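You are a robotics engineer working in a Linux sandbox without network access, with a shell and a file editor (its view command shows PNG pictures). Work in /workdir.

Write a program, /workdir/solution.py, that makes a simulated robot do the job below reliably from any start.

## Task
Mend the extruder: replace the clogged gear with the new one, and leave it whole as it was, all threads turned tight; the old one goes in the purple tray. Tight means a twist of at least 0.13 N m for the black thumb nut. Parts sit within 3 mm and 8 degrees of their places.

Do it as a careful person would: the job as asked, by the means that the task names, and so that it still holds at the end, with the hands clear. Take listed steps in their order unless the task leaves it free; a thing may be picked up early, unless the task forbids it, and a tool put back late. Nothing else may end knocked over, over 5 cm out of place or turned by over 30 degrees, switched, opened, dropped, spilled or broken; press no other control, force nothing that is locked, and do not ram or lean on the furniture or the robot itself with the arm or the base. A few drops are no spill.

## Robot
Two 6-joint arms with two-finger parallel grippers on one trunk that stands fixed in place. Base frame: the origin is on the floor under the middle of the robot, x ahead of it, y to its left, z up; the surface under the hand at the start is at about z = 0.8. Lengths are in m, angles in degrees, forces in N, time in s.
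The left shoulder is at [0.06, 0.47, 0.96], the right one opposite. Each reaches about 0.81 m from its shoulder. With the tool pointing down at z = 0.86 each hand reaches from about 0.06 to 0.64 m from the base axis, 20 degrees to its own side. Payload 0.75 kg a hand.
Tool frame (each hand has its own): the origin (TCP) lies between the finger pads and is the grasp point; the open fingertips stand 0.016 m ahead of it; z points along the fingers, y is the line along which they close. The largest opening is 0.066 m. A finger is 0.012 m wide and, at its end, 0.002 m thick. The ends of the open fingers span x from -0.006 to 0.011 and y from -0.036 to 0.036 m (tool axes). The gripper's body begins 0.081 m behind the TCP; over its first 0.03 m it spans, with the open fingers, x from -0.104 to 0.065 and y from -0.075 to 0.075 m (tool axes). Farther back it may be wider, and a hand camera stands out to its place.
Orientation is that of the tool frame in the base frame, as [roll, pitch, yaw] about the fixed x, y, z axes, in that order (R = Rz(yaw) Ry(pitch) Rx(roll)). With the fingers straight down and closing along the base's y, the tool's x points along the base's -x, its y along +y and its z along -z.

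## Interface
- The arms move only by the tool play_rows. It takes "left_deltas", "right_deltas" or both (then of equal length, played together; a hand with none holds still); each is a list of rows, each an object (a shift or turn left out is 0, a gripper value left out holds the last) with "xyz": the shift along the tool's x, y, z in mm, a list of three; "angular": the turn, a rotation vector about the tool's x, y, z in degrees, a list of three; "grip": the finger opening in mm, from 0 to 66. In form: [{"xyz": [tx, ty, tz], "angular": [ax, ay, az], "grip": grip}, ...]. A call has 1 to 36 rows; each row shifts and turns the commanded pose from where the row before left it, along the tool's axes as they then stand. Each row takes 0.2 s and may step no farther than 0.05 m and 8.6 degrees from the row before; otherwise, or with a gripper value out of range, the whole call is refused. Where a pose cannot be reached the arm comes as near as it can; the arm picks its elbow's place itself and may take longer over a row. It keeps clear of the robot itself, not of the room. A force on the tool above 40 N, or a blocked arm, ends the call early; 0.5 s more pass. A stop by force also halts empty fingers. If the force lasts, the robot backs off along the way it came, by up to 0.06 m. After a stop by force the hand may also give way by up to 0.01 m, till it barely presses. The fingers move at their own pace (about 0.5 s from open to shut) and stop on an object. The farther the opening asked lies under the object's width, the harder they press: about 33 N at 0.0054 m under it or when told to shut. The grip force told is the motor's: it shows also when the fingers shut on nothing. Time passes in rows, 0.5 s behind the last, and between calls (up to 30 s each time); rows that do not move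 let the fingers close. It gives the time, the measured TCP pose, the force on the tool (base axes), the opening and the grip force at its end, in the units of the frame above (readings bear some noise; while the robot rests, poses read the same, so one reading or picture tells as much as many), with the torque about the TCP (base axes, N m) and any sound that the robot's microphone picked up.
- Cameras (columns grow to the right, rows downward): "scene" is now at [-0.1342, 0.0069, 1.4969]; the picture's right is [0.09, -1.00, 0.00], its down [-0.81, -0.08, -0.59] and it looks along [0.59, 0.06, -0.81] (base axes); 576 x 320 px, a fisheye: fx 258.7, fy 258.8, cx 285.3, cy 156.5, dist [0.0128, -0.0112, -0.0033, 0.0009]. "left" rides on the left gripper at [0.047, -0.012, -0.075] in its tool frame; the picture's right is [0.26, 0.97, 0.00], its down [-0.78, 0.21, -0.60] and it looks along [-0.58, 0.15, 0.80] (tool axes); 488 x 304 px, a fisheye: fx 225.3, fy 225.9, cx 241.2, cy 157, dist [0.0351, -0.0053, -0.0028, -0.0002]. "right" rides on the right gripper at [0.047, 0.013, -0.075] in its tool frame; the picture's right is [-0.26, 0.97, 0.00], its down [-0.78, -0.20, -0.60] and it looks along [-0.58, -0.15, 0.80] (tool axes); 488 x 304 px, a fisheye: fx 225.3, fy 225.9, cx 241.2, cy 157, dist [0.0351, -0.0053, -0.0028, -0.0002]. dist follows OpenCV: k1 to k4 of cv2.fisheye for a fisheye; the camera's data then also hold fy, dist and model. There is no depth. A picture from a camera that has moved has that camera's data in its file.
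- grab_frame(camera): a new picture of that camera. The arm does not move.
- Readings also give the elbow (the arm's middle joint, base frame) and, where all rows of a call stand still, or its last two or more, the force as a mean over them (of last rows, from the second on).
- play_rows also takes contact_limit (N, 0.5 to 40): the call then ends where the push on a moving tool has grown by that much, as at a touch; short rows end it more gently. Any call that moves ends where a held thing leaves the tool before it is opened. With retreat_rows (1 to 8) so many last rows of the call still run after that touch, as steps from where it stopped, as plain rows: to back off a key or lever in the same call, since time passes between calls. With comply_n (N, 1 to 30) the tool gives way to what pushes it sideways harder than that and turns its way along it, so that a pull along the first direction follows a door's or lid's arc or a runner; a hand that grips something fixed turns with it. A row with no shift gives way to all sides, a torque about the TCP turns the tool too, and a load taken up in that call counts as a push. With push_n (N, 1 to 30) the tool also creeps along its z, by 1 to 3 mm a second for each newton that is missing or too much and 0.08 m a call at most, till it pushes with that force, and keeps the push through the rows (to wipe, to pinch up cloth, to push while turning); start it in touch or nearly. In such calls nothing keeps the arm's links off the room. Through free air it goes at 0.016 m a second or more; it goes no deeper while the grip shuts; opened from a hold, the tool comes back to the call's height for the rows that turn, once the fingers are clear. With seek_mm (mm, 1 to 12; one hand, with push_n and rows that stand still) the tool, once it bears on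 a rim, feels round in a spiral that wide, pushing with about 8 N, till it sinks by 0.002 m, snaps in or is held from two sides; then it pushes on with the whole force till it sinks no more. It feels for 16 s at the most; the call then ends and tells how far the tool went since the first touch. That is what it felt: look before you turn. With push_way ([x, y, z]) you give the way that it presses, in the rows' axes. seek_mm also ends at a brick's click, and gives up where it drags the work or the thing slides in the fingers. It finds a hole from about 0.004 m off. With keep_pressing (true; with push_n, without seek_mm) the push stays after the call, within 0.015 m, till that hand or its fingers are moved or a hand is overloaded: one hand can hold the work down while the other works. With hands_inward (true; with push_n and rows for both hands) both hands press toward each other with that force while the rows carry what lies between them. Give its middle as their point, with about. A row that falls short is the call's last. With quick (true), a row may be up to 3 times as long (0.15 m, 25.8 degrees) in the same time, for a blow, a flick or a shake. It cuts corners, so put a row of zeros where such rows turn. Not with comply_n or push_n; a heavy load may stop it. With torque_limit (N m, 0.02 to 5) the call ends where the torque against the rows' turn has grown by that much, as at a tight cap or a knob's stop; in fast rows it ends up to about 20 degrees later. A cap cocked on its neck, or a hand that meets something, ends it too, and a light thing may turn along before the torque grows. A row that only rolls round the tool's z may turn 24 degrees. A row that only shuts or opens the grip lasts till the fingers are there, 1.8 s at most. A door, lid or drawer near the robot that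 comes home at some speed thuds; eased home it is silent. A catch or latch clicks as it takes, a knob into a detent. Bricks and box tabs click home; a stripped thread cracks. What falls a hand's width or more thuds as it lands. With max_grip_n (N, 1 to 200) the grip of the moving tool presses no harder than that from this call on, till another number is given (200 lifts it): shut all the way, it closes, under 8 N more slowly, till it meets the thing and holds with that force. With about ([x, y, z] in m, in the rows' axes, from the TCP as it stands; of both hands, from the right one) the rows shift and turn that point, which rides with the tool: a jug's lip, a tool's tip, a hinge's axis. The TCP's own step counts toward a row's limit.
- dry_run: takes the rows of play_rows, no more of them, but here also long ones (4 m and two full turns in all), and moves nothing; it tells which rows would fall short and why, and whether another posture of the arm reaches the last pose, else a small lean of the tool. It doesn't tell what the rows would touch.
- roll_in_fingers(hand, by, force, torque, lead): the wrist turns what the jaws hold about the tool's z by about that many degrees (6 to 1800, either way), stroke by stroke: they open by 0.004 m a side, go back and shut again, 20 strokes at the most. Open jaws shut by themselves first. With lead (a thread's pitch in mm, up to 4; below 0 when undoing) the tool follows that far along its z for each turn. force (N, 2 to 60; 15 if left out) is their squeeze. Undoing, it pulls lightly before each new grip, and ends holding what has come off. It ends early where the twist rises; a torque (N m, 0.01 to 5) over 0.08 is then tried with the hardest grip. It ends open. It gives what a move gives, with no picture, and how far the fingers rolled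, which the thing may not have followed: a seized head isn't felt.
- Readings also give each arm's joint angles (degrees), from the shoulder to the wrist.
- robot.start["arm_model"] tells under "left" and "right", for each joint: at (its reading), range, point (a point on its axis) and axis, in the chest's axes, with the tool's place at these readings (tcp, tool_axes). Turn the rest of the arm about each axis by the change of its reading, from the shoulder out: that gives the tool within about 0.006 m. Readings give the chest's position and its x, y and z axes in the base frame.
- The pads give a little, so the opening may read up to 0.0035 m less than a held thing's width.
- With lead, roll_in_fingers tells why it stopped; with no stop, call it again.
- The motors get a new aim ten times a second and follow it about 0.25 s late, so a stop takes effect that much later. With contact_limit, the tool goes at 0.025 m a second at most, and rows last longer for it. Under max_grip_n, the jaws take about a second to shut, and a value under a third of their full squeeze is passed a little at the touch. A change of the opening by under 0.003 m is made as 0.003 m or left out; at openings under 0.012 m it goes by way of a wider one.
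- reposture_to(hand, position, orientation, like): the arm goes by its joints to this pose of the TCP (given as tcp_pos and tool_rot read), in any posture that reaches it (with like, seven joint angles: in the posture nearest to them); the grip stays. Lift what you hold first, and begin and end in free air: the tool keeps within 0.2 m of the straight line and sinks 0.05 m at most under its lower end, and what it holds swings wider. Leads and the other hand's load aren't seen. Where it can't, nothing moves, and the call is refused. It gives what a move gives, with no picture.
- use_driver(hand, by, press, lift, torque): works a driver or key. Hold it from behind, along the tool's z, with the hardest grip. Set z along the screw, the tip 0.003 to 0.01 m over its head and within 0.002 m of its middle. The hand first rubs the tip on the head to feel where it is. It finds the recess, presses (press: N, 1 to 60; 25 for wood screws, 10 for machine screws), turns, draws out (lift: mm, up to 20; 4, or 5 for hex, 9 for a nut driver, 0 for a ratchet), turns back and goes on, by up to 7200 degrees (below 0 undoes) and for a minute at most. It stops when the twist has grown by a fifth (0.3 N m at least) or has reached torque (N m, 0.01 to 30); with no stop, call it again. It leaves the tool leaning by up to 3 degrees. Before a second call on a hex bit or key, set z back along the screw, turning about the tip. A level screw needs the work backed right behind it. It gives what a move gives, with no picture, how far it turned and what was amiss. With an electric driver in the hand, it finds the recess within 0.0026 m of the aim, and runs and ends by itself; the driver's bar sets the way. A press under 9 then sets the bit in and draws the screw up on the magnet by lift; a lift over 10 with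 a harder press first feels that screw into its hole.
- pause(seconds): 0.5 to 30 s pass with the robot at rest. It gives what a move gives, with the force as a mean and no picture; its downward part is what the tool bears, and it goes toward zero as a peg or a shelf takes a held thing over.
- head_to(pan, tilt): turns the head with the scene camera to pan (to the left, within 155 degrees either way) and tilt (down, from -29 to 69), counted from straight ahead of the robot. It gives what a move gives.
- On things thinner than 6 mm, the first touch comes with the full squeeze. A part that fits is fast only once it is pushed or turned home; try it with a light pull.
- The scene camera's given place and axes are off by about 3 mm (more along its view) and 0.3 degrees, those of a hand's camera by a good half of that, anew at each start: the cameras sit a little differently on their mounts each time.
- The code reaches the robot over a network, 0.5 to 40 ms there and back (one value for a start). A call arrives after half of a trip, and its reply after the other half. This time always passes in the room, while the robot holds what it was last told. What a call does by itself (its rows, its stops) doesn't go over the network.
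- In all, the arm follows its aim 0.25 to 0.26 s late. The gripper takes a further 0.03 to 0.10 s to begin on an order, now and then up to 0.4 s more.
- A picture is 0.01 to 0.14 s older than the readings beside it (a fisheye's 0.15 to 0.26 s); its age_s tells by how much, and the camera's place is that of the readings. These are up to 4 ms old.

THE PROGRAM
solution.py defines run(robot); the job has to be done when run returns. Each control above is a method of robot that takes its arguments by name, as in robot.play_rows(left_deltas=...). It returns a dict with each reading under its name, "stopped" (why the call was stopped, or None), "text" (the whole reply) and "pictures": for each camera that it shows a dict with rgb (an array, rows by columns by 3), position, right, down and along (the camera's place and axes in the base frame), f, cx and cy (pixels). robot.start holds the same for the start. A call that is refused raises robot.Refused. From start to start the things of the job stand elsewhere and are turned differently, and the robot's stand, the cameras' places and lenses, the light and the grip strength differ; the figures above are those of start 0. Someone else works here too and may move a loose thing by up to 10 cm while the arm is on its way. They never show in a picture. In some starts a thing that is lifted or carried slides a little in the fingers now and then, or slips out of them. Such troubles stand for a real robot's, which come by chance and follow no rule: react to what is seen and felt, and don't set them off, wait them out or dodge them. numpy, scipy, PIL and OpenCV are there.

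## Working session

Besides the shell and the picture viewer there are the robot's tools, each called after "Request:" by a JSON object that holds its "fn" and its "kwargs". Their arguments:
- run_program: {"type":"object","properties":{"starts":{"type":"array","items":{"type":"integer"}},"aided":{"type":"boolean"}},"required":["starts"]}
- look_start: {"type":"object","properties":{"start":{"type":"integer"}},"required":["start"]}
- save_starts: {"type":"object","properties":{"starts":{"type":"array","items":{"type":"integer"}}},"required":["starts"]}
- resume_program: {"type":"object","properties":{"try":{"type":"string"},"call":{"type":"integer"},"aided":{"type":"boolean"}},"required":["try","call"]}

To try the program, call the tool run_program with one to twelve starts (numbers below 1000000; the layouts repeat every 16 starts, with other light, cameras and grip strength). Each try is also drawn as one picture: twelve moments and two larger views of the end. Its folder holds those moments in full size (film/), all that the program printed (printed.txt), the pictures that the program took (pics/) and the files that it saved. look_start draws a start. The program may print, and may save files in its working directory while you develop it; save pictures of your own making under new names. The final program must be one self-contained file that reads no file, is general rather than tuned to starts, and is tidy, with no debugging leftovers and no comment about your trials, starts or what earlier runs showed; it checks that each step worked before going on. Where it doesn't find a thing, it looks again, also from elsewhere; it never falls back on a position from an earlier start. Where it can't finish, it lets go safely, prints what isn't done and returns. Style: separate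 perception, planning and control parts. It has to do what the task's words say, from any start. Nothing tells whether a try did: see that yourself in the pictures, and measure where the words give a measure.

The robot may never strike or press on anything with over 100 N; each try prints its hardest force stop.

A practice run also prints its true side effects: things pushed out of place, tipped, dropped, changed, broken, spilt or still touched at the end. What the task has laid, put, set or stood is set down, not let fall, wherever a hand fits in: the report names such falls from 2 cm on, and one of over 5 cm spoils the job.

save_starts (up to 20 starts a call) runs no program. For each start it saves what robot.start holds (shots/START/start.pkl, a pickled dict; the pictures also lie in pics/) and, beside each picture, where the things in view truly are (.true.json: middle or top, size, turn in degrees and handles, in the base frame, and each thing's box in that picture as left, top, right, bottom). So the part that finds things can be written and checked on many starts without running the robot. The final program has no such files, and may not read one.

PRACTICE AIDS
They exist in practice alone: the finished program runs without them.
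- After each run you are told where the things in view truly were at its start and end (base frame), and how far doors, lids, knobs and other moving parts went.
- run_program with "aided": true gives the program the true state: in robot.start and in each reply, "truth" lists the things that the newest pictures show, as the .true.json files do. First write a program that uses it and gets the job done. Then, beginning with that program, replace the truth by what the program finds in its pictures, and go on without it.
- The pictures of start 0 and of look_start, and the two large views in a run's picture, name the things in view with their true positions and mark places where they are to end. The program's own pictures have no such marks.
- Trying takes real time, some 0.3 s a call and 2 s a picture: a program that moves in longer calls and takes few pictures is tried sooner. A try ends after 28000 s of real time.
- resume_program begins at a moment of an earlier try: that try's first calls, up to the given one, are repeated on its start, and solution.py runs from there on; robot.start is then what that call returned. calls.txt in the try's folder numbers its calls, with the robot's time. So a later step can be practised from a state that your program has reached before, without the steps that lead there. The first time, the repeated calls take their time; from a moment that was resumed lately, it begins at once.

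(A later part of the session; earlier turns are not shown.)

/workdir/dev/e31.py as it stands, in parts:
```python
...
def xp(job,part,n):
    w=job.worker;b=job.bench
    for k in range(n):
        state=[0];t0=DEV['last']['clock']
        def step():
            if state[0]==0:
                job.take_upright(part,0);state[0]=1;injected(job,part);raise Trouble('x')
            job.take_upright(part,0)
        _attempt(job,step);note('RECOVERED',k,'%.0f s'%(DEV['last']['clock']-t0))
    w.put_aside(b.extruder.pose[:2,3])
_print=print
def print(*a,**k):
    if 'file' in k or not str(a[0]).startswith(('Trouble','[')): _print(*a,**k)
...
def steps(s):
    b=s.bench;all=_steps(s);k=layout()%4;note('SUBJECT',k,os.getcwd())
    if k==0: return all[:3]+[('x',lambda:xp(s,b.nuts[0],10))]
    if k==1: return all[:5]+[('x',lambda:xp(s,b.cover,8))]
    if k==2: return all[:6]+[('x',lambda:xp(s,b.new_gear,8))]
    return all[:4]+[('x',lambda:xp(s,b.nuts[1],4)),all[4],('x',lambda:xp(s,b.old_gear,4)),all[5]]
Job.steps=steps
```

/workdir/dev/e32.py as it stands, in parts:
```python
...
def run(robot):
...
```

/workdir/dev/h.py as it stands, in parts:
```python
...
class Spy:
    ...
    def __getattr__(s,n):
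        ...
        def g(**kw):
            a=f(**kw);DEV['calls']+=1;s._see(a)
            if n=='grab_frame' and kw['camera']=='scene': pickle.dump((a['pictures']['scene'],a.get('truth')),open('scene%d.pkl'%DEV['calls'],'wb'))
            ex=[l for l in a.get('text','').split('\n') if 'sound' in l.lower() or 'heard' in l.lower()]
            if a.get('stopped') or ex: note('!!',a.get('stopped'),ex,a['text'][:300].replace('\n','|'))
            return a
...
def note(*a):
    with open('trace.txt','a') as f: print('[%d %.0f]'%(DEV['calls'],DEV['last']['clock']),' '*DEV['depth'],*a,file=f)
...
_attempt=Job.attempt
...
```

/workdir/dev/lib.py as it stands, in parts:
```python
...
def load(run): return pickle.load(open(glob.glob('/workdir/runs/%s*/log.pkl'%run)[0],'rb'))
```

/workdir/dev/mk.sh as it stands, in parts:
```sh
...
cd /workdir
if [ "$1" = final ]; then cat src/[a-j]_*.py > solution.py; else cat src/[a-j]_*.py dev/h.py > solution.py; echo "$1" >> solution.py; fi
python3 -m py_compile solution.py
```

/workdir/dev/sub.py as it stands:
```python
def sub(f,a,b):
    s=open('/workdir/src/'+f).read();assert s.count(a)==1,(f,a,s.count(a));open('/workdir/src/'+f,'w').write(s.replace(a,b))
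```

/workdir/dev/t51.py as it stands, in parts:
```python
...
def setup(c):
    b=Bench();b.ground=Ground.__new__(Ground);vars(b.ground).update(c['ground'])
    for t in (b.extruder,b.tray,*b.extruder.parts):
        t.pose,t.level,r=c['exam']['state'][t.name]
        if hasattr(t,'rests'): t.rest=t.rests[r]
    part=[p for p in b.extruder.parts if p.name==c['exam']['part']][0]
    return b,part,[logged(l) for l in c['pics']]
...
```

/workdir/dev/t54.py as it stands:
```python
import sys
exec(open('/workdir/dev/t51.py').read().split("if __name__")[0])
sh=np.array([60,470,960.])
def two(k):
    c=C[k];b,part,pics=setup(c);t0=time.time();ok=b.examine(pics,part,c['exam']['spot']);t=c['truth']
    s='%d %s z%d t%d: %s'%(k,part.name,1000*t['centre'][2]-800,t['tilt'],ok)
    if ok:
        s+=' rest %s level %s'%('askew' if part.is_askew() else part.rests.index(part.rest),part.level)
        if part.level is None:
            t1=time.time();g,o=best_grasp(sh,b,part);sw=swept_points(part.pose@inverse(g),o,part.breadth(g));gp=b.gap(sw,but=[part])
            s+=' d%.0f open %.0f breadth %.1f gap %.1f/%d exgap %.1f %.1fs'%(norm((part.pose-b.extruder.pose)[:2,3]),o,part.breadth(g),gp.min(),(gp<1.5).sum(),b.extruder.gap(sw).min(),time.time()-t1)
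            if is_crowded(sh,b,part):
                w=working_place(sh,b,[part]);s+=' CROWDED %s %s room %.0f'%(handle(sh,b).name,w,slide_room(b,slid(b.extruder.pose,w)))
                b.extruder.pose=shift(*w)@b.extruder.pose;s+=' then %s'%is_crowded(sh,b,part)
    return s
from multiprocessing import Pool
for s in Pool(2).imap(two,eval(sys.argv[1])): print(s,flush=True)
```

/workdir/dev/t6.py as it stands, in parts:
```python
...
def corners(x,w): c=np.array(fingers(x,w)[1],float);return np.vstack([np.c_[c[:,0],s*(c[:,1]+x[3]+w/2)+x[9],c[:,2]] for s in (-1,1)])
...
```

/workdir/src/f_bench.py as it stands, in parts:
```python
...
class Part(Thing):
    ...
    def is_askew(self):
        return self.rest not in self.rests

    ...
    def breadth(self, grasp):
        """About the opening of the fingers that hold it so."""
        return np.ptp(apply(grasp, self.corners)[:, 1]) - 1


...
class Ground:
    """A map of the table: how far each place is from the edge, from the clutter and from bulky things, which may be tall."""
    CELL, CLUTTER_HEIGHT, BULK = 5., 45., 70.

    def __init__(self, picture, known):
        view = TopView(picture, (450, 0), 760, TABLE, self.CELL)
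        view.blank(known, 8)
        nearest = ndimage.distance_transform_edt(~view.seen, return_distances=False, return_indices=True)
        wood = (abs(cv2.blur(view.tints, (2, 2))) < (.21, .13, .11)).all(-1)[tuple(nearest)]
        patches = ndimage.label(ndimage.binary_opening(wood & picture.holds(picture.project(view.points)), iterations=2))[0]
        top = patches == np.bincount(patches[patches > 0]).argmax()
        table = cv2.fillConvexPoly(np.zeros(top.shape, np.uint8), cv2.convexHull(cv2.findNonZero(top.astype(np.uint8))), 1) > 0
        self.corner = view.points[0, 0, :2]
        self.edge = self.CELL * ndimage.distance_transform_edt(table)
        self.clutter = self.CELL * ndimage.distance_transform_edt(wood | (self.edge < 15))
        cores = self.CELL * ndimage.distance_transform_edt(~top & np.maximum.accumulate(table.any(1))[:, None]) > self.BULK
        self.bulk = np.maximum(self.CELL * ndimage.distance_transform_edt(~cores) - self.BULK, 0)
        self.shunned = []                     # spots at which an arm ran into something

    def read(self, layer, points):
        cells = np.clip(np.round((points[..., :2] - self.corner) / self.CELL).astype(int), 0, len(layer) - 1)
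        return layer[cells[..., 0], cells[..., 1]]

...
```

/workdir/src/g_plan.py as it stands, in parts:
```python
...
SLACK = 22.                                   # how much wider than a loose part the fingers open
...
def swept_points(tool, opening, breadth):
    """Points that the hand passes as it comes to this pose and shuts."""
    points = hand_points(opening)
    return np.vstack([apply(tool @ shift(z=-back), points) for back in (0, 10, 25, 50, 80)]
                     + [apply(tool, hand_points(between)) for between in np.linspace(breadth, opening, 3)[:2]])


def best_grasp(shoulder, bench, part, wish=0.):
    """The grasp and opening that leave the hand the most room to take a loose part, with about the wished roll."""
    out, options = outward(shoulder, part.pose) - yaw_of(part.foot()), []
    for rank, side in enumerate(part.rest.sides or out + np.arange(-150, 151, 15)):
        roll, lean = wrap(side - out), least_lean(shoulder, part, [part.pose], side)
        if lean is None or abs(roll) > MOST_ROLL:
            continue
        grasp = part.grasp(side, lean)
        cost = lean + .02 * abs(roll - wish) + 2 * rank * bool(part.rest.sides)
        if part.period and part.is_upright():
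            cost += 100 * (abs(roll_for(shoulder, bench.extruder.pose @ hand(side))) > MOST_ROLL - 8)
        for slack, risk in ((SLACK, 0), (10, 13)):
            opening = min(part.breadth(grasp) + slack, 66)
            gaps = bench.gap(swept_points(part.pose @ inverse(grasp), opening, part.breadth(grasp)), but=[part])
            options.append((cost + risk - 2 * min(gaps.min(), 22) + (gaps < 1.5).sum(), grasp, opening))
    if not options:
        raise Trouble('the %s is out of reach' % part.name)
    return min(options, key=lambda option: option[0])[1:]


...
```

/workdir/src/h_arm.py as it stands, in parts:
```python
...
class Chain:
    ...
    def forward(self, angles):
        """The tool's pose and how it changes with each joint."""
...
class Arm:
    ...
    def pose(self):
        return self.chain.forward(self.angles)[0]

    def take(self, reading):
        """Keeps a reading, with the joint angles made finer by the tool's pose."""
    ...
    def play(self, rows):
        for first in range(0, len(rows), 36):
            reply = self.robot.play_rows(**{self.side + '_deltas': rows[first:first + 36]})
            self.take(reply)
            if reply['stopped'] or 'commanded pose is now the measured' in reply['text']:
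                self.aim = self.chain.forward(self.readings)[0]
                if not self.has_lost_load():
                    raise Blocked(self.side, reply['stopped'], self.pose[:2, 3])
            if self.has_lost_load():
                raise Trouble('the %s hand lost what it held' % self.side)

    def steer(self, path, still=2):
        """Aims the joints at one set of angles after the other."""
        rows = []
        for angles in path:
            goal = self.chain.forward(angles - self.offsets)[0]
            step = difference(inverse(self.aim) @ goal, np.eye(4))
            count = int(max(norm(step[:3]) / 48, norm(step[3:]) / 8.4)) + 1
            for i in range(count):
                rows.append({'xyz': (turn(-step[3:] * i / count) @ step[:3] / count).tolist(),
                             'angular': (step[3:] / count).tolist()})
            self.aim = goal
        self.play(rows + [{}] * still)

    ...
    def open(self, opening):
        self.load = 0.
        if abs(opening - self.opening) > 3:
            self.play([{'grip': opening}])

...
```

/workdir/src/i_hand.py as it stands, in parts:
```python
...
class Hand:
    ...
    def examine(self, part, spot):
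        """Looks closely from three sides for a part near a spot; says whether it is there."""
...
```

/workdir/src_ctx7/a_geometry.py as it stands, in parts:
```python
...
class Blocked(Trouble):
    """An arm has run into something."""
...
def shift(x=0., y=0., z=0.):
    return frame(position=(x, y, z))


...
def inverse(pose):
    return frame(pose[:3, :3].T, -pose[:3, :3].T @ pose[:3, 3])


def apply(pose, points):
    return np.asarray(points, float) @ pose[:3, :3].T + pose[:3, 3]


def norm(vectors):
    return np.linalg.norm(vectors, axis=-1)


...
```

```bash
cd /workdir && python3 - <<'E'
exec(open('dev/sub.py').read())
sub('src/f_bench.py','''    CELL, CLUTTER_HEIGHT, BULK = 5., 45., 70.
''','''    CELL, CLUTTER_HEIGHT, BULK = 5., 45., 70.
    STAND = 185.                              # the robot's own stand comes so far ahead, and counts as clutter
''')
sub('src/f_bench.py','''distance_transform_edt(wood | (self.edge < 15))''','''distance_transform_edt((wood | (self.edge < 15)) & (view.points[..., 0] > self.STAND))''')
sub('src/h_arm.py','''                    raise Blocked(self.side, reply['stopped'], self.pose[:2, 3])
''','''                    raise Blocked(self.side, reply['stopped'], self.pose[:2, 3])
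            elif 'out of reach' in reply['text']:
                self.aim_anew(reply[self.side + '_joint angles'])
                raise Blocked(self.side, 'a row fell short', self.pose[:2, 3])
''')
sub('src/h_arm.py','''    def steer(self, path, still=2):
''','''    def aim_anew(self, posture):
        """Commands the pose just over the present one, for it is not known how far the last rows got."""
        self.aim = shift(z=5) @ self.chain.forward(self.readings)[0]
        self.take(self.robot.reposture_to(hand=self.side, position=(self.aim[:3, 3] / 1000).tolist(), like=list(posture),
                                          orientation=Rotation.from_matrix(self.aim[:3, :3]).as_euler('xyz', True).tolist()))

    def steer(self, path, still=2):
''')
sub('src/g_plan.py','''        grasp = part.grasp(side, lean)
        cost = lean''','''        cost = lean''')
sub('src/g_plan.py','''        for slack, risk in ((SLACK, 0), (10, 13)):
            opening''','''        for slack, along, risk in [(SLACK, 0, 0), (10, 0, 13)] + [(7, -4.5, 20), (7, 4.5, 20)] * part.is_askew():
            grasp = shift(along) @ part.grasp(side, lean)
            opening''')
sub('dev/h.py','''            if a.get('stopped') or ex:''','''            ex+=[l for l in a.get('text','').split('\\n') if 'out of reach' in l or 'short' in l]
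            if a.get('stopped') or ex:''')
E
sh dev/mk.sh; sed -n 1,30p dev/t51.py | cut -c1-220; python3 - <<'E'
import pickle,numpy as np
C=pickle.load(open('/workdir/dev/cases.pkl','rb')) if __import__('os').path.exists('/workdir/dev/cases.pkl') else pickle.load(open('/workdir/cases.pkl','rb'))
print([(k,c['exam']['part'][:5],int(1000*c['truth']['centre'][2]-800)) for k,c in enumerate(C) if 35<1000*c['truth']['centre'][2]-800<75 and abs(c['truth']['tilt'])>20])
E
```

```text
import os
os.environ['OMP_NUM_THREADS']=os.environ['OPENBLAS_NUM_THREADS']='1'
exec(open('/workdir/dev/lib.py').read())
cv2.setNumThreads(1)
C=pickle.load(open('/workdir/dev/cases.pkl','rb'))
def setup(c):
    b=Bench();b.ground=Ground.__new__(Ground);vars(b.ground).update(c['ground'])
    for t in (b.extruder,b.tray,*b.extruder.parts):
        t.pose,t.level,r=c['exam']['state'][t.name]
        if hasattr(t,'rests'): t.rest=t.rests[r]
    part=[p for p in b.extruder.parts if p.name==c['exam']['part']][0]
    return b,part,[logged(l) for l in c['pics']]
def one(k):
    c=C[k];b,part,pics=setup(c);spot=c['exam']['spot'];t0=time.time()
    known = [(b.extruder.shape(flank=True, but=part), b.extruder.pose), *b.bodies(but=[part, b.extruder])]
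    steps = np.arange(-60, 61, 2.5)
    points = np.stack(np.meshgrid(spot[0] + steps, spot[1] + steps, TABLE + np.arange(4, 96, 2.5)), -1).reshape(-1, 3)
    points = points[(points[:, 2] < b.floor(points)) & b.ground.on_table(points)]
    res=[]
    if len(points):
      for m in whereabouts(pics,part.solids[0].colour,part.radius,points,known,b.ground.on_table):
        T,sh=attitude(pics,part,m,known);res.append((m,T,sh,[Outline(p,part.solids,T,known).pixels for p in pics],apply(T,part.middle)))
        if sh>.75: break
    return k,res,time.time()-t0
if __name__=='__main__':
    from multiprocessing import Pool
    ks=eval(sys.argv[1]);R={}
    for k,res,dt in Pool(2).imap(one,ks):
        c=C[k];t=c['truth'];R[k]=res
        s='%d %s %s '%(k,c['run'],c['exam']['part'][:8])+('z%d t%d'%(1000*t['centre'][2]-800,t['tilt']) if t else '--')Traceback (most recent call last):
  File "<stdin>", line 2, in <module>
  File "<string>", line 2, in sub
FileNotFoundError: [Errno 2] No such file or directory: '/workdir/src/src/f_bench.py'
Traceback (most recent call last):
  File "<stdin>", line 3, in <module>
TypeError: 'NoneType' object is not subscriptable
```

```bash
cd /workdir && cat dev/sub.py; python3 - <<'E'
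exec(open('dev/sub.py').read())
sub('f_bench.py','''    CELL, CLUTTER_HEIGHT, BULK = 5., 45., 70.
''','''    CELL, CLUTTER_HEIGHT, BULK = 5., 45., 70.
    STAND = 185.                              # the robot's own stand comes so far ahead, and counts as clutter
''')
sub('f_bench.py','''distance_transform_edt(wood | (self.edge < 15))''','''distance_transform_edt((wood | (self.edge < 15)) & (view.points[..., 0] > self.STAND))''')
sub('h_arm.py','''                    raise Blocked(self.side, reply['stopped'], self.pose[:2, 3])
''','''                    raise Blocked(self.side, reply['stopped'], self.pose[:2, 3])
            elif 'out of reach' in reply['text']:
                self.aim_anew(reply[self.side + '_joint angles'])
                raise Blocked(self.side, 'a row fell short', self.pose[:2, 3])
''')
sub('h_arm.py','''    def steer(self, path, still=2):
''','''    def aim_anew(self, posture):
        """Commands the pose just over the present one, for it is not known how far the last rows got."""
        self.aim = shift(z=5) @ self.chain.forward(self.readings)[0]
        self.take(self.robot.reposture_to(hand=self.side, position=(self.aim[:3, 3] / 1000).tolist(), like=list(posture),
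                                          orientation=Rotation.from_matrix(self.aim[:3, :3]).as_euler('xyz', True).tolist()))

    def steer(self, path, still=2):
''')
sub('g_plan.py','''        grasp = part.grasp(side, lean)
        cost = lean''','''        cost = lean''')
sub('g_plan.py','''        for slack, risk in ((SLACK, 0), (10, 13)):
            opening''','''        for slack, along, risk in [(SLACK, 0, 0), (10, 0, 13)] + [(7, -4.5, 20), (7, 4.5, 20)] * part.is_askew():
            grasp = shift(along) @ part.grasp(side, lean)
            opening''')
sub('../dev/h.py','''            if a.get('stopped') or ex:''','''            ex+=[l for l in a.get('text','').split('\\n') if 'out of reach' in l or 'short' in l]
            if a.get('stopped') or ex:''')
E
sh dev/mk.sh; python3 - <<'E'
import pickle,numpy as np
C=pickle.load(open('/workdir/dev/cases.pkl','rb'))
print([(k,c['exam']['part'][:5],int(1000*c['truth']['centre'][2]-800)) for k,c in enumerate(C) if c['truth'] and 35<1000*c['truth']['centre'][2]-800<75 and abs(c['truth']['tilt'])>20])
E
```

```text
def sub(f,a,b):
    s=open('/workdir/src/'+f).read();assert s.count(a)==1,(f,a,s.count(a));open('/workdir/src/'+f,'w').write(s.replace(a,b))
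[(68, 'new g', 54), (69, 'new g', 51), (70, 'new g', 51), (71, 'new g', 51), (72, 'new g', 51), (73, 'new g', 51), (74, 'new g', 51), (75, 'new g', 51), (76, 'new g', 51), (77, 'new g', 51), (78, 'new g', 51), (79, 'new g', 51), (80, 'new g', 51), (81, 'new g', 51), (82, 'new g', 51), (83, 'new g', 51), (84, 'new g', 51), (85, 'new g', 51), (86, 'new g', 51), (87, 'new g', 51), (88, 'new g', 51), (89, 'new g', 51)]
```

```bash
cd /workdir && python3 dev/t54.py "[68,69,75,89,158]"
```

```text
68 new gear z54 t70: True rest askew level None d21 open 36 breadth 13.9 gap 0.0/27 exgap 0.0 0.2s
69 new gear z51 t90: True rest askew level None d13 open 36 breadth 13.9 gap 0.0/25 exgap 0.0 0.1s
75 new gear z51 t90: False
89 new gear z51 t90: True rest askew level None d17 open 36 breadth 13.9 gap 0.0/22 exgap 0.0 0.2s
158 second nut z6 t180: True rest 0 level None d40 open 39 breadth 17.3 gap 0.0/24 exgap 0.0 0.6s CROWDED cover [ 40. -60.] room 15 then False
```

```bash
cd /workdir && cat > dev/t56.py <<'E'
import sys
exec(open('/workdir/dev/t51.py').read().split("if __name__")[0])
sh=np.array([60,470,960.])
for k in eval(sys.argv[1]):
    c=C[k];b,part,pics=setup(c);ok=b.examine(pics,part,c['exam']['spot'])
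    L=inverse(b.extruder.pose)@part.pose
    print(k,'mid',apply(L,part.middle).round(1),'axis',L[:3,2].round(2),'pinch %.1f'%part.rest.pinch,[p.name for p in b.extruder.parts if p.level is not None])
    for side in part.rest.sides[::2]:
      for up in (0,4):
        o=[]
        for slack,along in ((22,0),(10,0),(7,-4.5),(7,4.5)):
            g=shift(along,0,up)@part.grasp(side,0);op=part.breadth(g)+slack
            P=swept_points(part.pose@inverse(g),op,part.breadth(g));loc=apply(inverse(b.extruder.pose),P)
            hit={i:int((norm(np.maximum(np.maximum(s.corners.min(0)-loc,loc-s.corners.max(0)),0))<1.5).sum()) for i,s in enumerate(b.extruder.solids)}
            o.append({i:n for i,n in hit.items() if n})
        print('  ',side,up,o)
E
python3 dev/t56.py "[68,69,89]"; python3 - <<'E'
exec(open('/workdir/dev/t51.py').read().split("if __name__")[0])
import cv2
im=[np.hstack([l['rgb'][40:260,110:370] for l in C[k]['pics']]) for k in (68,69)]
cv2.imwrite('/workdir/dev/a.png',cv2.resize(np.vstack(im)[...,::-1],None,fx=1.5,fy=1.5,interpolation=cv2.INTER_CUBIC))
E
```

```text
68 mid [  9.5 -11.4  52.4] axis [-0.93 -0.2  -0.32] pinch 53.4 []
   0 0 [{3: 7, 6: 4, 7: 7, 8: 4, 9: 5}, {3: 6, 6: 6, 7: 15, 9: 4}, {6: 2, 7: 20, 9: 1}, {3: 11, 6: 12, 7: 6}]
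   0 4 [{3: 6, 6: 4, 7: 5, 8: 3, 9: 5}, {3: 6, 6: 6, 7: 11, 9: 3}, {6: 3, 7: 16, 9: 1}, {3: 11, 6: 12, 7: 2}]
   90 0 [{6: 1, 10: 21, 11: 13}, {6: 1, 10: 6, 11: 7}, {10: 6, 11: 1}, {6: 3, 10: 7, 11: 6}]
   90 4 [{6: 1, 10: 17, 11: 14}, {6: 1, 10: 4, 11: 7}, {10: 5, 11: 2}, {6: 3, 10: 6, 11: 6}]
69 mid [ 0.3 -9.4 49.5] axis [ 0.98 -0.17 -0.04] pinch 51.1 []
   0 0 [{4: 2, 6: 4, 7: 11, 8: 5, 9: 5, 10: 1, 11: 2}, {6: 6, 7: 22, 8: 1, 9: 3, 10: 2, 11: 4}, {2: 6, 6: 12, 7: 17}, {7: 21, 9: 3, 10: 17, 11: 7}]
   0 4 [{6: 4, 7: 11, 8: 3, 9: 4, 11: 1}, {6: 6, 7: 21, 9: 1, 11: 2}, {6: 12, 7: 16}, {7: 20, 10: 14, 11: 7}]
   90 0 [{2: 12, 3: 4, 6: 3, 7: 3, 10: 13, 11: 3}, {2: 14, 3: 4, 6: 5, 7: 3, 10: 24, 11: 9}, {2: 16, 6: 10, 7: 3, 10: 8, 11: 10}, {2: 11, 3: 5, 10: 48, 11: 8}]
   90 4 [{6: 4, 10: 11, 11: 4}, {6: 6, 10: 21, 11: 9}, {6: 12, 10: 4, 11: 7}, {3: 2, 10: 41, 11: 6}]
89 mid [-2.4 -9.6 49.7] axis [ 0.98  0.1  -0.15] pinch 50.9 []
   0 0 [{4: 1, 7: 11, 10: 1}, {7: 20, 10: 1}, {6: 6, 7: 24, 8: 2, 9: 2}, {7: 17, 10: 8}]
   0 4 [{7: 11}, {7: 19}, {6: 6, 7: 23}, {7: 16, 10: 7}]
   90 0 [{2: 12, 6: 7, 7: 3, 10: 21}, {2: 8, 6: 8, 7: 3, 10: 39, 11: 4}, {2: 4, 6: 12, 7: 3, 10: 23, 11: 9}, {2: 8, 3: 4, 6: 6, 10: 32, 11: 14}]
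   90 4 [{6: 10, 10: 18}, {6: 9, 10: 34, 11: 3}, {6: 12, 10: 20, 11: 9}, {6: 6, 10: 30, 11: 11}]
```

View /workdir/dev/a.png

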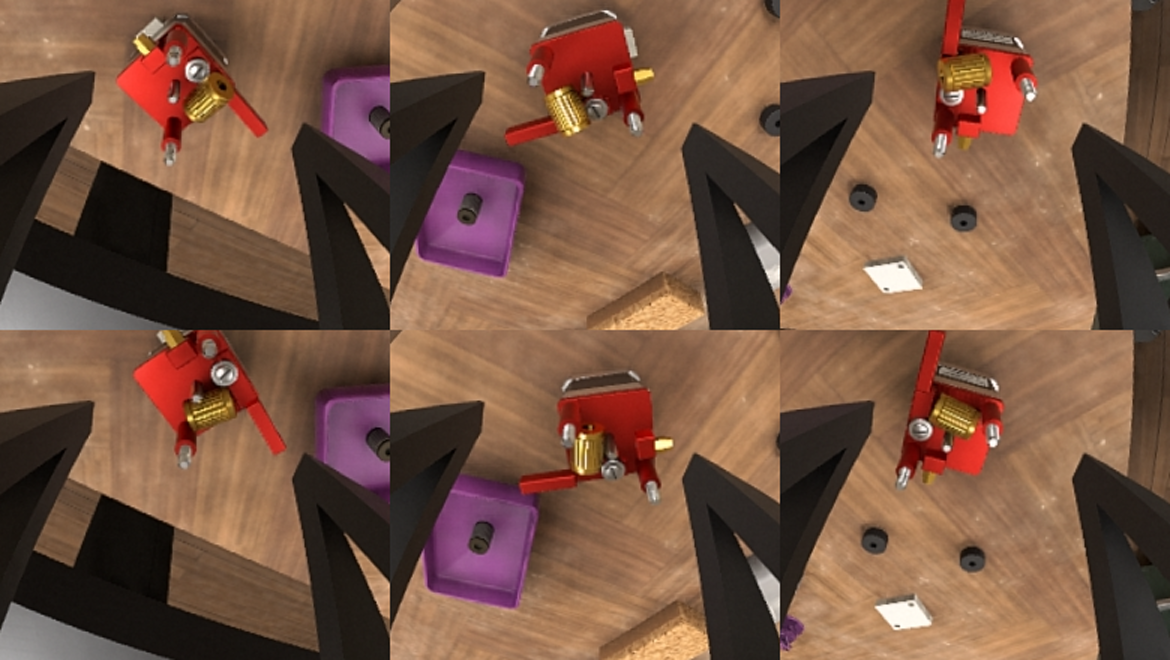

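```bash
cd /workdir && python3 - <<'E'
exec(open('dev/sub.py').read())
sub('g_plan.py','''        cost = lean + .02''','''        grasp = part.grasp(side, lean)
        cost = lean + .02''')
sub('g_plan.py','''        for slack, along, risk in [(SLACK, 0, 0), (10, 0, 13)] + [(7, -4.5, 20), (7, 4.5, 20)] * part.is_askew():
            grasp = shift(along) @ part.grasp(side, lean)
''','''        for slack, risk in ((SLACK, 0), (10, 13)):
''')
s=open('dev/e31.py').read()
s=s.replace("        _attempt(job,step);note(","        try: _attempt(job,step)\n        except Trouble as t: _print('GAVE UP at drop',k,t);raise Quit()\n        _print('ok',end=' ');note(")
s=s.replace("b.nuts[0],10","b.nuts[0],6").replace("b.cover,8","b.cover,5").replace("b.new_gear,8","b.new_gear,6").replace("b.nuts[1],4","b.nuts[1],3").replace("b.old_gear,4","b.old_gear,3")
s="class Quit(Exception): pass\n"+s+"\n_run=run\ndef run(robot):\n    try: _run(robot)\n    except Quit: pass\n"
open('dev/e31.py','w').write(s)
E
sh dev/mk.sh "$(cat dev/e31.py)"
```

```text
(no output)
```

Request:
{"fn": "run_program", "kwargs": {"starts": [64,65,70,67,68,69,74,71], "aided": true}}

```text
start 64: the program ran to its end; ended at 755 s after 550 calls; force stops 0; side effects: none; picture: runs/040_start64/film.png
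truly, at the start (base frame, m): extruder motor middle [0.426, 0.13, 0.839], turned -174.0 degrees; new gear middle [0.485, 0.076, 0.81], turned 22.0 degrees; extruder cover middle [0.427, 0.122, 0.869], turned -174.0 degrees; black thumb nut middle [0.441, 0.139, 0.88], turned -174.0 degrees; black thumb nut middle [0.413, 0.105, 0.88], turned -174.0 degrees; worn tray top [0.463, -0.047, 0.804], turned -92.0 degrees; purple tray middle [0.463, -0.047, 0.811], turned -92.0 degrees; sanding block middle [0.64, 0.0, 0.815], turned -75.0 degrees; grey printed cover middle [0.625, 0.16, 0.815], turned -90.0 degrees
truly, at the end (base frame, m): extruder motor middle [0.369, 0.114, 0.839], turned -24.0 degrees; extruder cover middle [0.372, 0.122, 0.869], turned -24.0 degrees; black thumb nut middle [0.352, 0.114, 0.88], turned -24.0 degrees; black thumb nut middle [0.41, 0.228, 0.806], turned 132.0 degrees; worn tray top [0.463, -0.047, 0.804], turned -92.0 degrees
truly, parts that move: brass insert of the blue mount slides from 0 (shut) to 10 (open) mm: 0 at the start, 0 to 0 on the way, 0 at the end; scrap mill drawer slides from 0 (shut) to 85 (open) mm: 0 at the start, 0 to 0 on the way, 0 at the end; scrap mill crank turns from 0 (shut) to 360 (open) degrees: 0 at the start, 0 to 0 on the way, 0 at the end; brass insert of the orange mount slides from 0 (shut) to 10 (open) mm: 0 at the start, 0 to 0 on the way, 0 at the end; kitchen scale tare button slides from 0 (shut) to 2 (open) mm: -0 at the start, -0 to -0 on the way, -0 at the end
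ok ok ok ok ok ok t=755 pics 110

start 65: the program ran to its end; ended at 934 s after 654 calls; force stops 0; side effects: none; picture: runs/040_start65/film.png
truly, at the start (base frame, m): extruder motor middle [0.365, 0.079, 0.839], turned -131.0 degrees; new gear middle [0.417, -0.056, 0.81], turned -73.0 degrees; extruder cover middle [0.372, 0.073, 0.869], turned -131.0 degrees; black thumb nut middle [0.37, 0.095, 0.88], turned -131.0 degrees; black thumb nut middle [0.373, 0.051, 0.88], turned -131.0 degrees; worn tray top [0.311, -0.054, 0.804], turned 77.0 degrees; purple tray middle [0.311, -0.054, 0.811], turned 77.0 degrees; grey printed cover middle [0.525, 0.11, 0.815], turned -90.0 degrees; sanding block middle [0.54, -0.05, 0.815], turned -75.0 degrees; purple misprint middle [0.56, 0.25, 0.818], turned -90.0 degrees; green misprint middle [0.58, 0.195, 0.817], turned -90.0 degrees; kitchen scale tare button middle [0.564, -0.285, 0.819], slid to -0.0 (shut 0.0, open 0.002); hex key middle [0.62, 0.09, 0.802], turned -85.0 degrees; kitchen scale middle [0.65, -0.23, 0.809], turned -90.0 degrees; orange printed mount middle [0.69, 0.08, 0.81], turned -90.0 degrees; blue printed mount middle [0.71, 0.17, 0.81], turned -90.0 degrees
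truly, at the end (base frame, m): 
truly, parts that move: kitchen scale tare button slides from 0 (shut) to 2 (open) mm: -0 at the start, -0 to -0 on the way, -0 at the end; scrap mill crank turns from 0 (shut) to 360 (open) degrees: 0 at the start, 0 to 0 on the way, 0 at the end; scrap mill drawer slides from 0 (shut) to 85 (open) mm: 0 at the start, 0 to 0 on the way, 0 at the end; brass insert of the blue mount slides from 0 (shut) to 10 (open) mm: 0 at the start, 0 to 0 on the way, 0 at the end; brass insert of the orange mount slides from 0 (shut) to 10 (open) mm: 0 at the start, 0 to 0 on the way, 0 at the end; press heater switch turns from 0 (shut) to 50 (open) degrees: -0 at the start, -0 to -0 on the way, -0 at the end
ok ok ok ok ok t=934 pics 130

start 70: the program ran to its end; ended at 599 s after 424 calls; force stops 4, the hardest at 58 N; side effects: none; picture: runs/040_start70/film.png
truly, at the start (base frame, m): extruder motor middle [0.343, 0.238, 0.839], turned -79.0 degrees; extruder cover middle [0.352, 0.24, 0.869], turned -79.0 degrees; black thumb nut middle [0.333, 0.252, 0.88], turned -79.0 degrees; black thumb nut middle [0.37, 0.228, 0.88], turned -79.0 degrees; worn tray top [0.392, 0.113, 0.804], turned 120.0 degrees; blue pla filament spool middle [0.605, -0.39, 0.831], turned -70.0 degrees; orange petg filament spool middle [0.605, -0.615, 0.831], turned -120.0 degrees; purple misprint middle [0.56, 0.35, 0.818], turned -90.0 degrees; grey printed cover middle [0.525, 0.21, 0.815], turned -90.0 degrees; green misprint middle [0.58, 0.295, 0.817], turned -90.0 degrees; purple tray middle [0.392, 0.113, 0.811], turned 120.0 degrees
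truly, at the end (base frame, m): extruder motor middle [0.253, -0.017, 0.839], turned -115.0 degrees; new gear middle [0.269, -0.01, 0.851], turned -58.0 degrees; black thumb nut middle [0.271, 0.147, 0.806], turned 20.0 degrees; clogged gear middle [0.395, 0.115, 0.814], turned -92.0 degrees; worn tray top [0.394, 0.111, 0.804], turned 120.0 degrees; purple tray middle [0.394, 0.111, 0.811], turned 120.0 degrees; sanding block middle [0.54, 0.05, 0.815], turned -75.0 degrees; grey printed cover middle [0.525, 0.21, 0.815], turned -90.0 degrees; blue pla filament spool middle [0.605, -0.39, 0.831], turned -70.0 degrees; kitchen scale middle [0.65, -0.13, 0.809], turned -90.0 degrees; orange petg filament spool middle [0.605, -0.615, 0.831], turned -120.0 degrees
truly, parts that move: scrap mill crank turns from 0 (shut) to 360 (open) degrees: 0 at the start, 0 to 0 on the way, 0 at the end; brass insert of the blue mount slides from 0 (shut) to 10 (open) mm: 0 at the start, 0 to 0 on the way, 0 at the end; brass insert of the orange mount slides from 0 (shut) to 10 (open) mm: 0 at the start, 0 to 0 on the way, 0 at the end; scrap mill drawer slides from 0 (shut) to 85 (open) mm: 0 at the start, 0 to 0 on the way, 0 at the end; kitchen scale tare button slides from 0 (shut) to 2 (open) mm: -0 at the start, -0 to -0 on the way, -0 at the end
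ok GAVE UP at drop 1 the left arm was stopped: stopped in row 5 (left hand): the force on the tool passed its limit at 40 N (the readings are from after the stop); the commanded pose is now the measured one

start 67: the program ran to its end; ended at 838 s after 624 calls; force stops 0; side effects: none; picture: runs/040_start67/film.png
truly, at the start (base frame, m): extruder motor middle [0.296, 0.091, 0.839], turned -114.0 degrees; new gear middle [0.351, -0.025, 0.81], turned 134.0 degrees; extruder cover middle [0.304, 0.087, 0.869], turned -114.0 degrees; black thumb nut middle [0.296, 0.108, 0.88], turned -114.0 degrees; black thumb nut middle [0.312, 0.067, 0.88], turned -114.0 degrees; worn tray top [0.37, -0.15, 0.804], turned -87.0 degrees; purple tray middle [0.37, -0.15, 0.811], turned -87.0 degrees; grey printed cover middle [0.525, 0.16, 0.815], turned -90.0 degrees; sanding block middle [0.54, 0.0, 0.815], turned -75.0 degrees; kitchen scale tare button middle [0.564, -0.235, 0.819], slid to -0.0 (shut 0.0, open 0.002); purple misprint middle [0.56, 0.3, 0.818], turned -90.0 degrees; green misprint middle [0.58, 0.245, 0.817], turned -90.0 degrees; kitchen scale middle [0.65, -0.18, 0.809], turned -90.0 degrees; hex key middle [0.62, 0.14, 0.802], turned -85.0 degrees
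truly, at the end (base frame, m): extruder motor middle [0.406, 0.114, 0.839], turned -104.0 degrees; new gear middle [0.351, -0.025, 0.81], turned 134.0 degrees; extruder cover middle [0.351, 0.255, 0.804], turned -85.0 degrees; black thumb nut middle [0.289, 0.165, 0.806], turned 20.0 degrees; black thumb nut middle [0.398, 0.154, 0.806], turned 39.0 degrees; clogged gear middle [0.372, -0.141, 0.814], turned -106.0 degrees; worn tray top [0.371, -0.152, 0.804], turned -87.0 degrees; purple tray middle [0.371, -0.152, 0.811], turned -87.0 degrees; purple misprint middle [0.56, 0.3, 0.818], turned -90.0 degrees; blue pla filament spool middle [0.605, -0.44, 0.831], turned -70.0 degrees; kitchen scale tare button middle [0.564, -0.235, 0.819], slid to -0.0 (shut 0.0, open 0.002); scrap mill crank middle [0.68, 0.463, 0.935], turned to 0.0 degrees (shut 0.0, open 360.0); green misprint middle [0.58, 0.245, 0.817], turned -90.0 degrees; grey printed cover middle [0.525, 0.16, 0.815], turned -90.0 degrees; scrap mill drawer middle [0.669, 0.49, 0.841], slid to 0.0 (shut 0.0, open 0.085)
truly, parts that move: kitchen scale tare button slides from 0 (shut) to 2 (open) mm: -0 at the start, -0 to -0 on the way, -0 at the end; scrap mill crank turns from 0 (shut) to 360 (open) degrees: 0 at the start, 0 to 0 on the way, 0 at the end; scrap mill drawer slides from 0 (shut) to 85 (open) mm: 0 at the start, 0 to 0 on the way, 0 at the end; brass insert of the orange mount slides from 0 (shut) to 10 (open) mm: 0 at the start, 0 to 0 on the way, 0 at the end; brass insert of the blue mount slides from 0 (shut) to 10 (open) mm: 0 at the start, 0 to 0 on the way, 0 at the end
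ok ok ok ok ok ok t=838 pics 122

start 68: the program ran to its end; ended at 779 s after 581 calls; force stops 0; side effects: none; picture: runs/040_start68/film.png
truly, at the start (base frame, m): extruder motor middle [0.399, 0.047, 0.839], turned -133.0 degrees; new gear middle [0.372, 0.121, 0.81], turned 173.0 degrees; extruder cover middle [0.406, 0.041, 0.869], turned -133.0 degrees; black thumb nut middle [0.405, 0.063, 0.88], turned -133.0 degrees; black thumb nut middle [0.407, 0.019, 0.88], turned -133.0 degrees; worn tray top [0.346, -0.115, 0.804], turned -91.0 degrees; purple tray middle [0.346, -0.115, 0.811], turned -91.0 degrees; purple misprint middle [0.56, 0.2, 0.818], turned -90.0 degrees; grey printed cover middle [0.525, 0.06, 0.815], turned -90.0 degrees; green misprint middle [0.58, 0.145, 0.817], turned -90.0 degrees; scrap mill crank middle [0.68, 0.363, 0.935], turned to 0.0 degrees (shut 0.0, open 360.0); hex key middle [0.62, 0.04, 0.802], turned -85.0 degrees; sanding block middle [0.54, -0.1, 0.815], turned -75.0 degrees; scrap mill drawer middle [0.669, 0.39, 0.841], slid to 0.0 (shut 0.0, open 0.085); blue printed mount middle [0.71, 0.12, 0.81], turned -90.0 degrees; orange printed mount middle [0.69, 0.03, 0.81], turned -90.0 degrees
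truly, at the end (base frame, m): extruder motor middle [0.289, 0.151, 0.839], turned -113.0 degrees; extruder cover middle [0.297, 0.147, 0.869], turned -113.0 degrees; black thumb nut middle [0.313, 0.259, 0.806], turned 152.0 degrees; clogged gear middle [0.297, 0.147, 0.854], turned -115.0 degrees; worn tray top [0.346, -0.115, 0.804], turned -91.0 degrees; kitchen scale tare button middle [0.564, -0.335, 0.819], slid to -0.0 (shut 0.0, open 0.002); purple tray middle [0.346, -0.115, 0.811], turned -91.0 degrees; scrap mill crank middle [0.68, 0.363, 0.935], turned to 0.0 degrees (shut 0.0, open 360.0); blue pla filament spool middle [0.605, -0.54, 0.831], turned -70.0 degrees; purple misprint middle [0.56, 0.2, 0.818], turned -90.0 degrees; scrap mill drawer middle [0.669, 0.39, 0.841], slid to 0.0 (shut 0.0, open 0.085); kitchen scale middle [0.65, -0.28, 0.809], turned -90.0 degrees
truly, parts that move: scrap mill crank turns from 0 (shut) to 360 (open) degrees: 0 at the start, 0 to 0 on the way, 0 at the end; scrap mill drawer slides from 0 (shut) to 85 (open) mm: 0 at the start, 0 to 0 on the way, 0 at the end; kitchen scale tare button slides from 0 (shut) to 2 (open) mm: -0 at the start, -0 to -0 on the way, -0 at the end; brass insert of the orange mount slides from 0 (shut) to 10 (open) mm: 0 at the start, 0 to 0 on the way, 0 at the end; brass insert of the blue mount slides from 0 (shut) to 10 (open) mm: 0 at the start, 0 to 0 on the way, 0 at the end
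ok ok ok ok ok ok t=779 pics 121

start 69: the program ran to its end; ended at 719 s after 498 calls; force stops 0; side effects: none; picture: runs/040_start69/film.png
truly, at the start (base frame, m): extruder motor middle [0.428, -0.025, 0.839], turned -88.0 degrees; new gear middle [0.281, 0.102, 0.81], turned -8.0 degrees; extruder cover middle [0.437, -0.025, 0.869], turned -88.0 degrees; worn tray top [0.37, -0.15, 0.804], turned -87.0 degrees; purple tray middle [0.37, -0.15, 0.811], turned -87.0 degrees; grey printed cover middle [0.525, 0.16, 0.815], turned -90.0 degrees; sanding block middle [0.54, 0.0, 0.815], turned -75.0 degrees; green misprint middle [0.58, 0.245, 0.817], turned -90.0 degrees; kitchen scale tare button middle [0.564, -0.235, 0.819], slid to -0.0 (shut 0.0, open 0.002); purple misprint middle [0.56, 0.3, 0.818], turned -90.0 degrees; hex key middle [0.62, 0.14, 0.802], turned -85.0 degrees; brass insert of the orange mount middle [0.69, 0.13, 0.824], slid to 0.0 (shut 0.0, open 0.01); kitchen scale middle [0.65, -0.18, 0.809], turned -90.0 degrees; orange printed mount middle [0.69, 0.13, 0.81], turned -90.0 degrees; brass insert of the blue mount middle [0.71, 0.22, 0.824], slid to 0.0 (shut 0.0, open 0.01)
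truly, at the end (base frame, m): extruder motor middle [0.359, 0.086, 0.839], turned -70.0 degrees; new gear middle [0.281, 0.102, 0.81], turned -8.0 degrees; extruder cover middle [0.295, 0.206, 0.804], turned 162.0 degrees; black thumb nut middle [0.281, 0.008, 0.806], turned 42.0 degrees; black thumb nut middle [0.409, 0.201, 0.806], turned 64.0 degrees; clogged gear middle [0.367, 0.089, 0.854], turned -67.0 degrees; worn tray top [0.37, -0.15, 0.804], turned -87.0 degrees; purple tray middle [0.37, -0.15, 0.811], turned -87.0 degrees; blue pla filament spool middle [0.605, -0.44, 0.831], turned -70.0 degrees; purple misprint middle [0.56, 0.3, 0.818], turned -90.0 degrees; kitchen scale tare button middle [0.564, -0.235, 0.819], slid to -0.0 (shut 0.0, open 0.002); scrap mill crank middle [0.68, 0.463, 0.935], turned to 0.0 degrees (shut 0.0, open 360.0); green misprint middle [0.58, 0.245, 0.817], turned -90.0 degrees; grey printed cover middle [0.525, 0.16, 0.815], turned -90.0 degrees; scrap mill drawer middle [0.669, 0.49, 0.841], slid to 0.0 (shut 0.0, open 0.085)
truly, parts that move: kitchen scale tare button slides from 0 (shut) to 2 (open) mm: -0 at the start, -0 to -0 on the way, -0 at the end; brass insert of the orange mount slides from 0 (shut) to 10 (open) mm: 0 at the start, 0 to 0 on the way, 0 at the end; brass insert of the blue mount slides from 0 (shut) to 10 (open) mm: 0 at the start, 0 to 0 on the way, 0 at the end; scrap mill crank turns from 0 (shut) to 360 (open) degrees: 0 at the start, 0 to 0 on the way, 0 at the end; scrap mill drawer slides from 0 (shut) to 85 (open) mm: 0 at the start, 0 to 0 on the way, 0 at the end
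ok ok ok ok ok t=719 pics 99

start 74: the program ran to its end; ended at 648 s after 441 calls; force stops 0; side effects: drive wheel on the floor; picture: runs/040_start74/film.png
truly, at the start (base frame, m): extruder motor middle [0.419, 0.255, 0.839], turned -143.0 degrees; new gear middle [0.335, 0.161, 0.81], turned 82.0 degrees; extruder cover middle [0.424, 0.248, 0.869], turned -143.0 degrees; black thumb nut middle [0.427, 0.27, 0.88], turned -143.0 degrees; black thumb nut middle [0.421, 0.226, 0.88], turned -143.0 degrees; worn tray top [0.35, 0.042, 0.804], turned 123.0 degrees; blue pla filament spool middle [0.605, -0.44, 0.831], turned -70.0 degrees; orange petg filament spool middle [0.605, -0.665, 0.831], turned -120.0 degrees; purple misprint middle [0.56, 0.3, 0.818], turned -90.0 degrees; scrap mill crank middle [0.68, 0.463, 0.935], turned to 0.0 degrees (shut 0.0, open 360.0); green misprint middle [0.58, 0.245, 0.817], turned -90.0 degrees; grey printed cover middle [0.525, 0.16, 0.815], turned -90.0 degrees; kitchen scale middle [0.65, -0.18, 0.809], turned -90.0 degrees
truly, at the end (base frame, m): extruder motor middle [0.411, 0.19, 0.839], turned -124.0 degrees; extruder cover middle [0.28, 0.243, 0.804], turned -141.0 degrees; black thumb nut middle [0.366, 0.381, 0.806], turned -81.0 degrees; black thumb nut middle [0.458, 0.361, 0.806], turned 21.0 degrees; clogged gear middle [0.356, 0.047, 0.814], turned -103.0 degrees; worn tray top [0.35, 0.042, 0.804], turned 123.0 degrees; purple misprint middle [0.56, 0.3, 0.818], turned -90.0 degrees; grey printed cover middle [0.525, 0.16, 0.815], turned -90.0 degrees; green misprint middle [0.58, 0.245, 0.817], turned -90.0 degrees; purple tray middle [0.35, 0.042, 0.811], turned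 123.0 degrees; hex key middle [0.62, 0.14, 0.802], turned -85.0 degrees; scrap mill crank middle [0.68, 0.463, 0.935], turned to 0.0 degrees (shut 0.0, open 360.0); brass insert of the blue mount middle [0.71, 0.22, 0.824], slid to 0.0 (shut 0.0, open 0.01); scrap mill drawer middle [0.669, 0.49, 0.841], slid to 0.0 (shut 0.0, open 0.085); blue printed mount middle [0.71, 0.22, 0.81], turned -90.0 degrees; brass insert of the orange mount middle [0.69, 0.13, 0.824], slid to 0.0 (shut 0.0, open 0.01)
truly, parts that move: scrap mill crank turns from 0 (shut) to 360 (open) degrees: 0 at the start, 0 to 0 on the way, 0 at the end; scrap mill drawer slides from 0 (shut) to 85 (open) mm: 0 at the start, 0 to 0 on the way, 0 at the end; kitchen scale tare button slides from 0 (shut) to 2 (open) mm: -0 at the start, -0 to -0 on the way, -0 at the end; brass insert of the blue mount slides from 0 (shut) to 10 (open) mm: 0 at the start, 0 to 0 on the way, 0 at the end; brass insert of the orange mount slides from 0 (shut) to 10 (open) mm: 0 at the start, 0 to 0 on the way, 0 at the end
GAVE UP at drop 0 the new gear is not where it was

start 71: the program ran to its end; ended at 1644 s after 1061 calls; force stops 0; side effects: extruder nut on the floor; picture: runs/040_start71/film.png
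truly, at the start (base frame, m): extruder motor middle [0.354, 0.109, 0.839], turned -31.0 degrees; new gear middle [0.233, -0.148, 0.81], turned -144.0 degrees; extruder cover middle [0.358, 0.116, 0.869], turned -31.0 degrees; black thumb nut middle [0.337, 0.111, 0.88], turned -31.0 degrees; black thumb nut middle [0.38, 0.122, 0.88], turned -31.0 degrees; worn tray top [0.343, -0.149, 0.804], turned 158.0 degrees; purple misprint middle [0.56, 0.2, 0.818], turned -90.0 degrees; scrap mill crank middle [0.68, 0.363, 0.935], turned to 0.0 degrees (shut 0.0, open 360.0); purple tray middle [0.343, -0.149, 0.811], turned 158.0 degrees; green misprint middle [0.58, 0.145, 0.817], turned -90.0 degrees; scrap mill drawer middle [0.669, 0.39, 0.841], slid to 0.0 (shut 0.0, open 0.085); grey printed cover middle [0.525, 0.06, 0.815], turned -90.0 degrees; sanding block middle [0.54, -0.1, 0.815], turned -75.0 degrees; hex key middle [0.62, 0.04, 0.802], turned -85.0 degrees; blue printed mount middle [0.71, 0.12, 0.81], turned -90.0 degrees
truly, at the end (base frame, m): extruder motor middle [0.339, 0.179, 0.839], turned -30.0 degrees; new gear middle [0.233, -0.148, 0.81], turned -144.0 degrees; extruder cover middle [0.344, 0.186, 0.869], turned -30.0 degrees; clogged gear middle [0.343, 0.186, 0.854], turned -29.0 degrees; worn tray top [0.343, -0.149, 0.804], turned 158.0 degrees; purple tray middle [0.343, -0.149, 0.811], turned 158.0 degrees; sanding block middle [0.54, -0.1, 0.815], turned -75.0 degrees; kitchen scale tare button middle [0.564, -0.335, 0.819], slid to -0.0 (shut 0.0, open 0.002); grey printed cover middle [0.525, 0.06, 0.815], turned -90.0 degrees; blue pla filament spool middle [0.605, -0.54, 0.831], turned -70.0 degrees
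truly, parts that move: scrap mill crank turns from 0 (shut) to 360 (open) degrees: 0 at the start, 0 to 0 on the way, 0 at the end; scrap mill drawer slides from 0 (shut) to 85 (open) mm: 0 at the start, 0 to 0 on the way, 0 at the end; kitchen scale tare button slides from 0 (shut) to 2 (open) mm: -0 at the start, -0 to -0 on the way, -0 at the end; brass insert of the orange mount slides from 0 (shut) to 10 (open) mm: 0 at the start, 0 to 0 on the way, 0 at the end; brass insert of the blue mount slides from 0 (shut) to 10 (open) mm: 0 at the start, 0 to 0 on the way, 0 at the end; press heater switch turns from 0 (shut) to 50 (open) degrees: -0 at the start, -0 to -0 on the way, -0 at the end
ok ok GAVE UP at drop 2 the second nut is nowhere to be found
```

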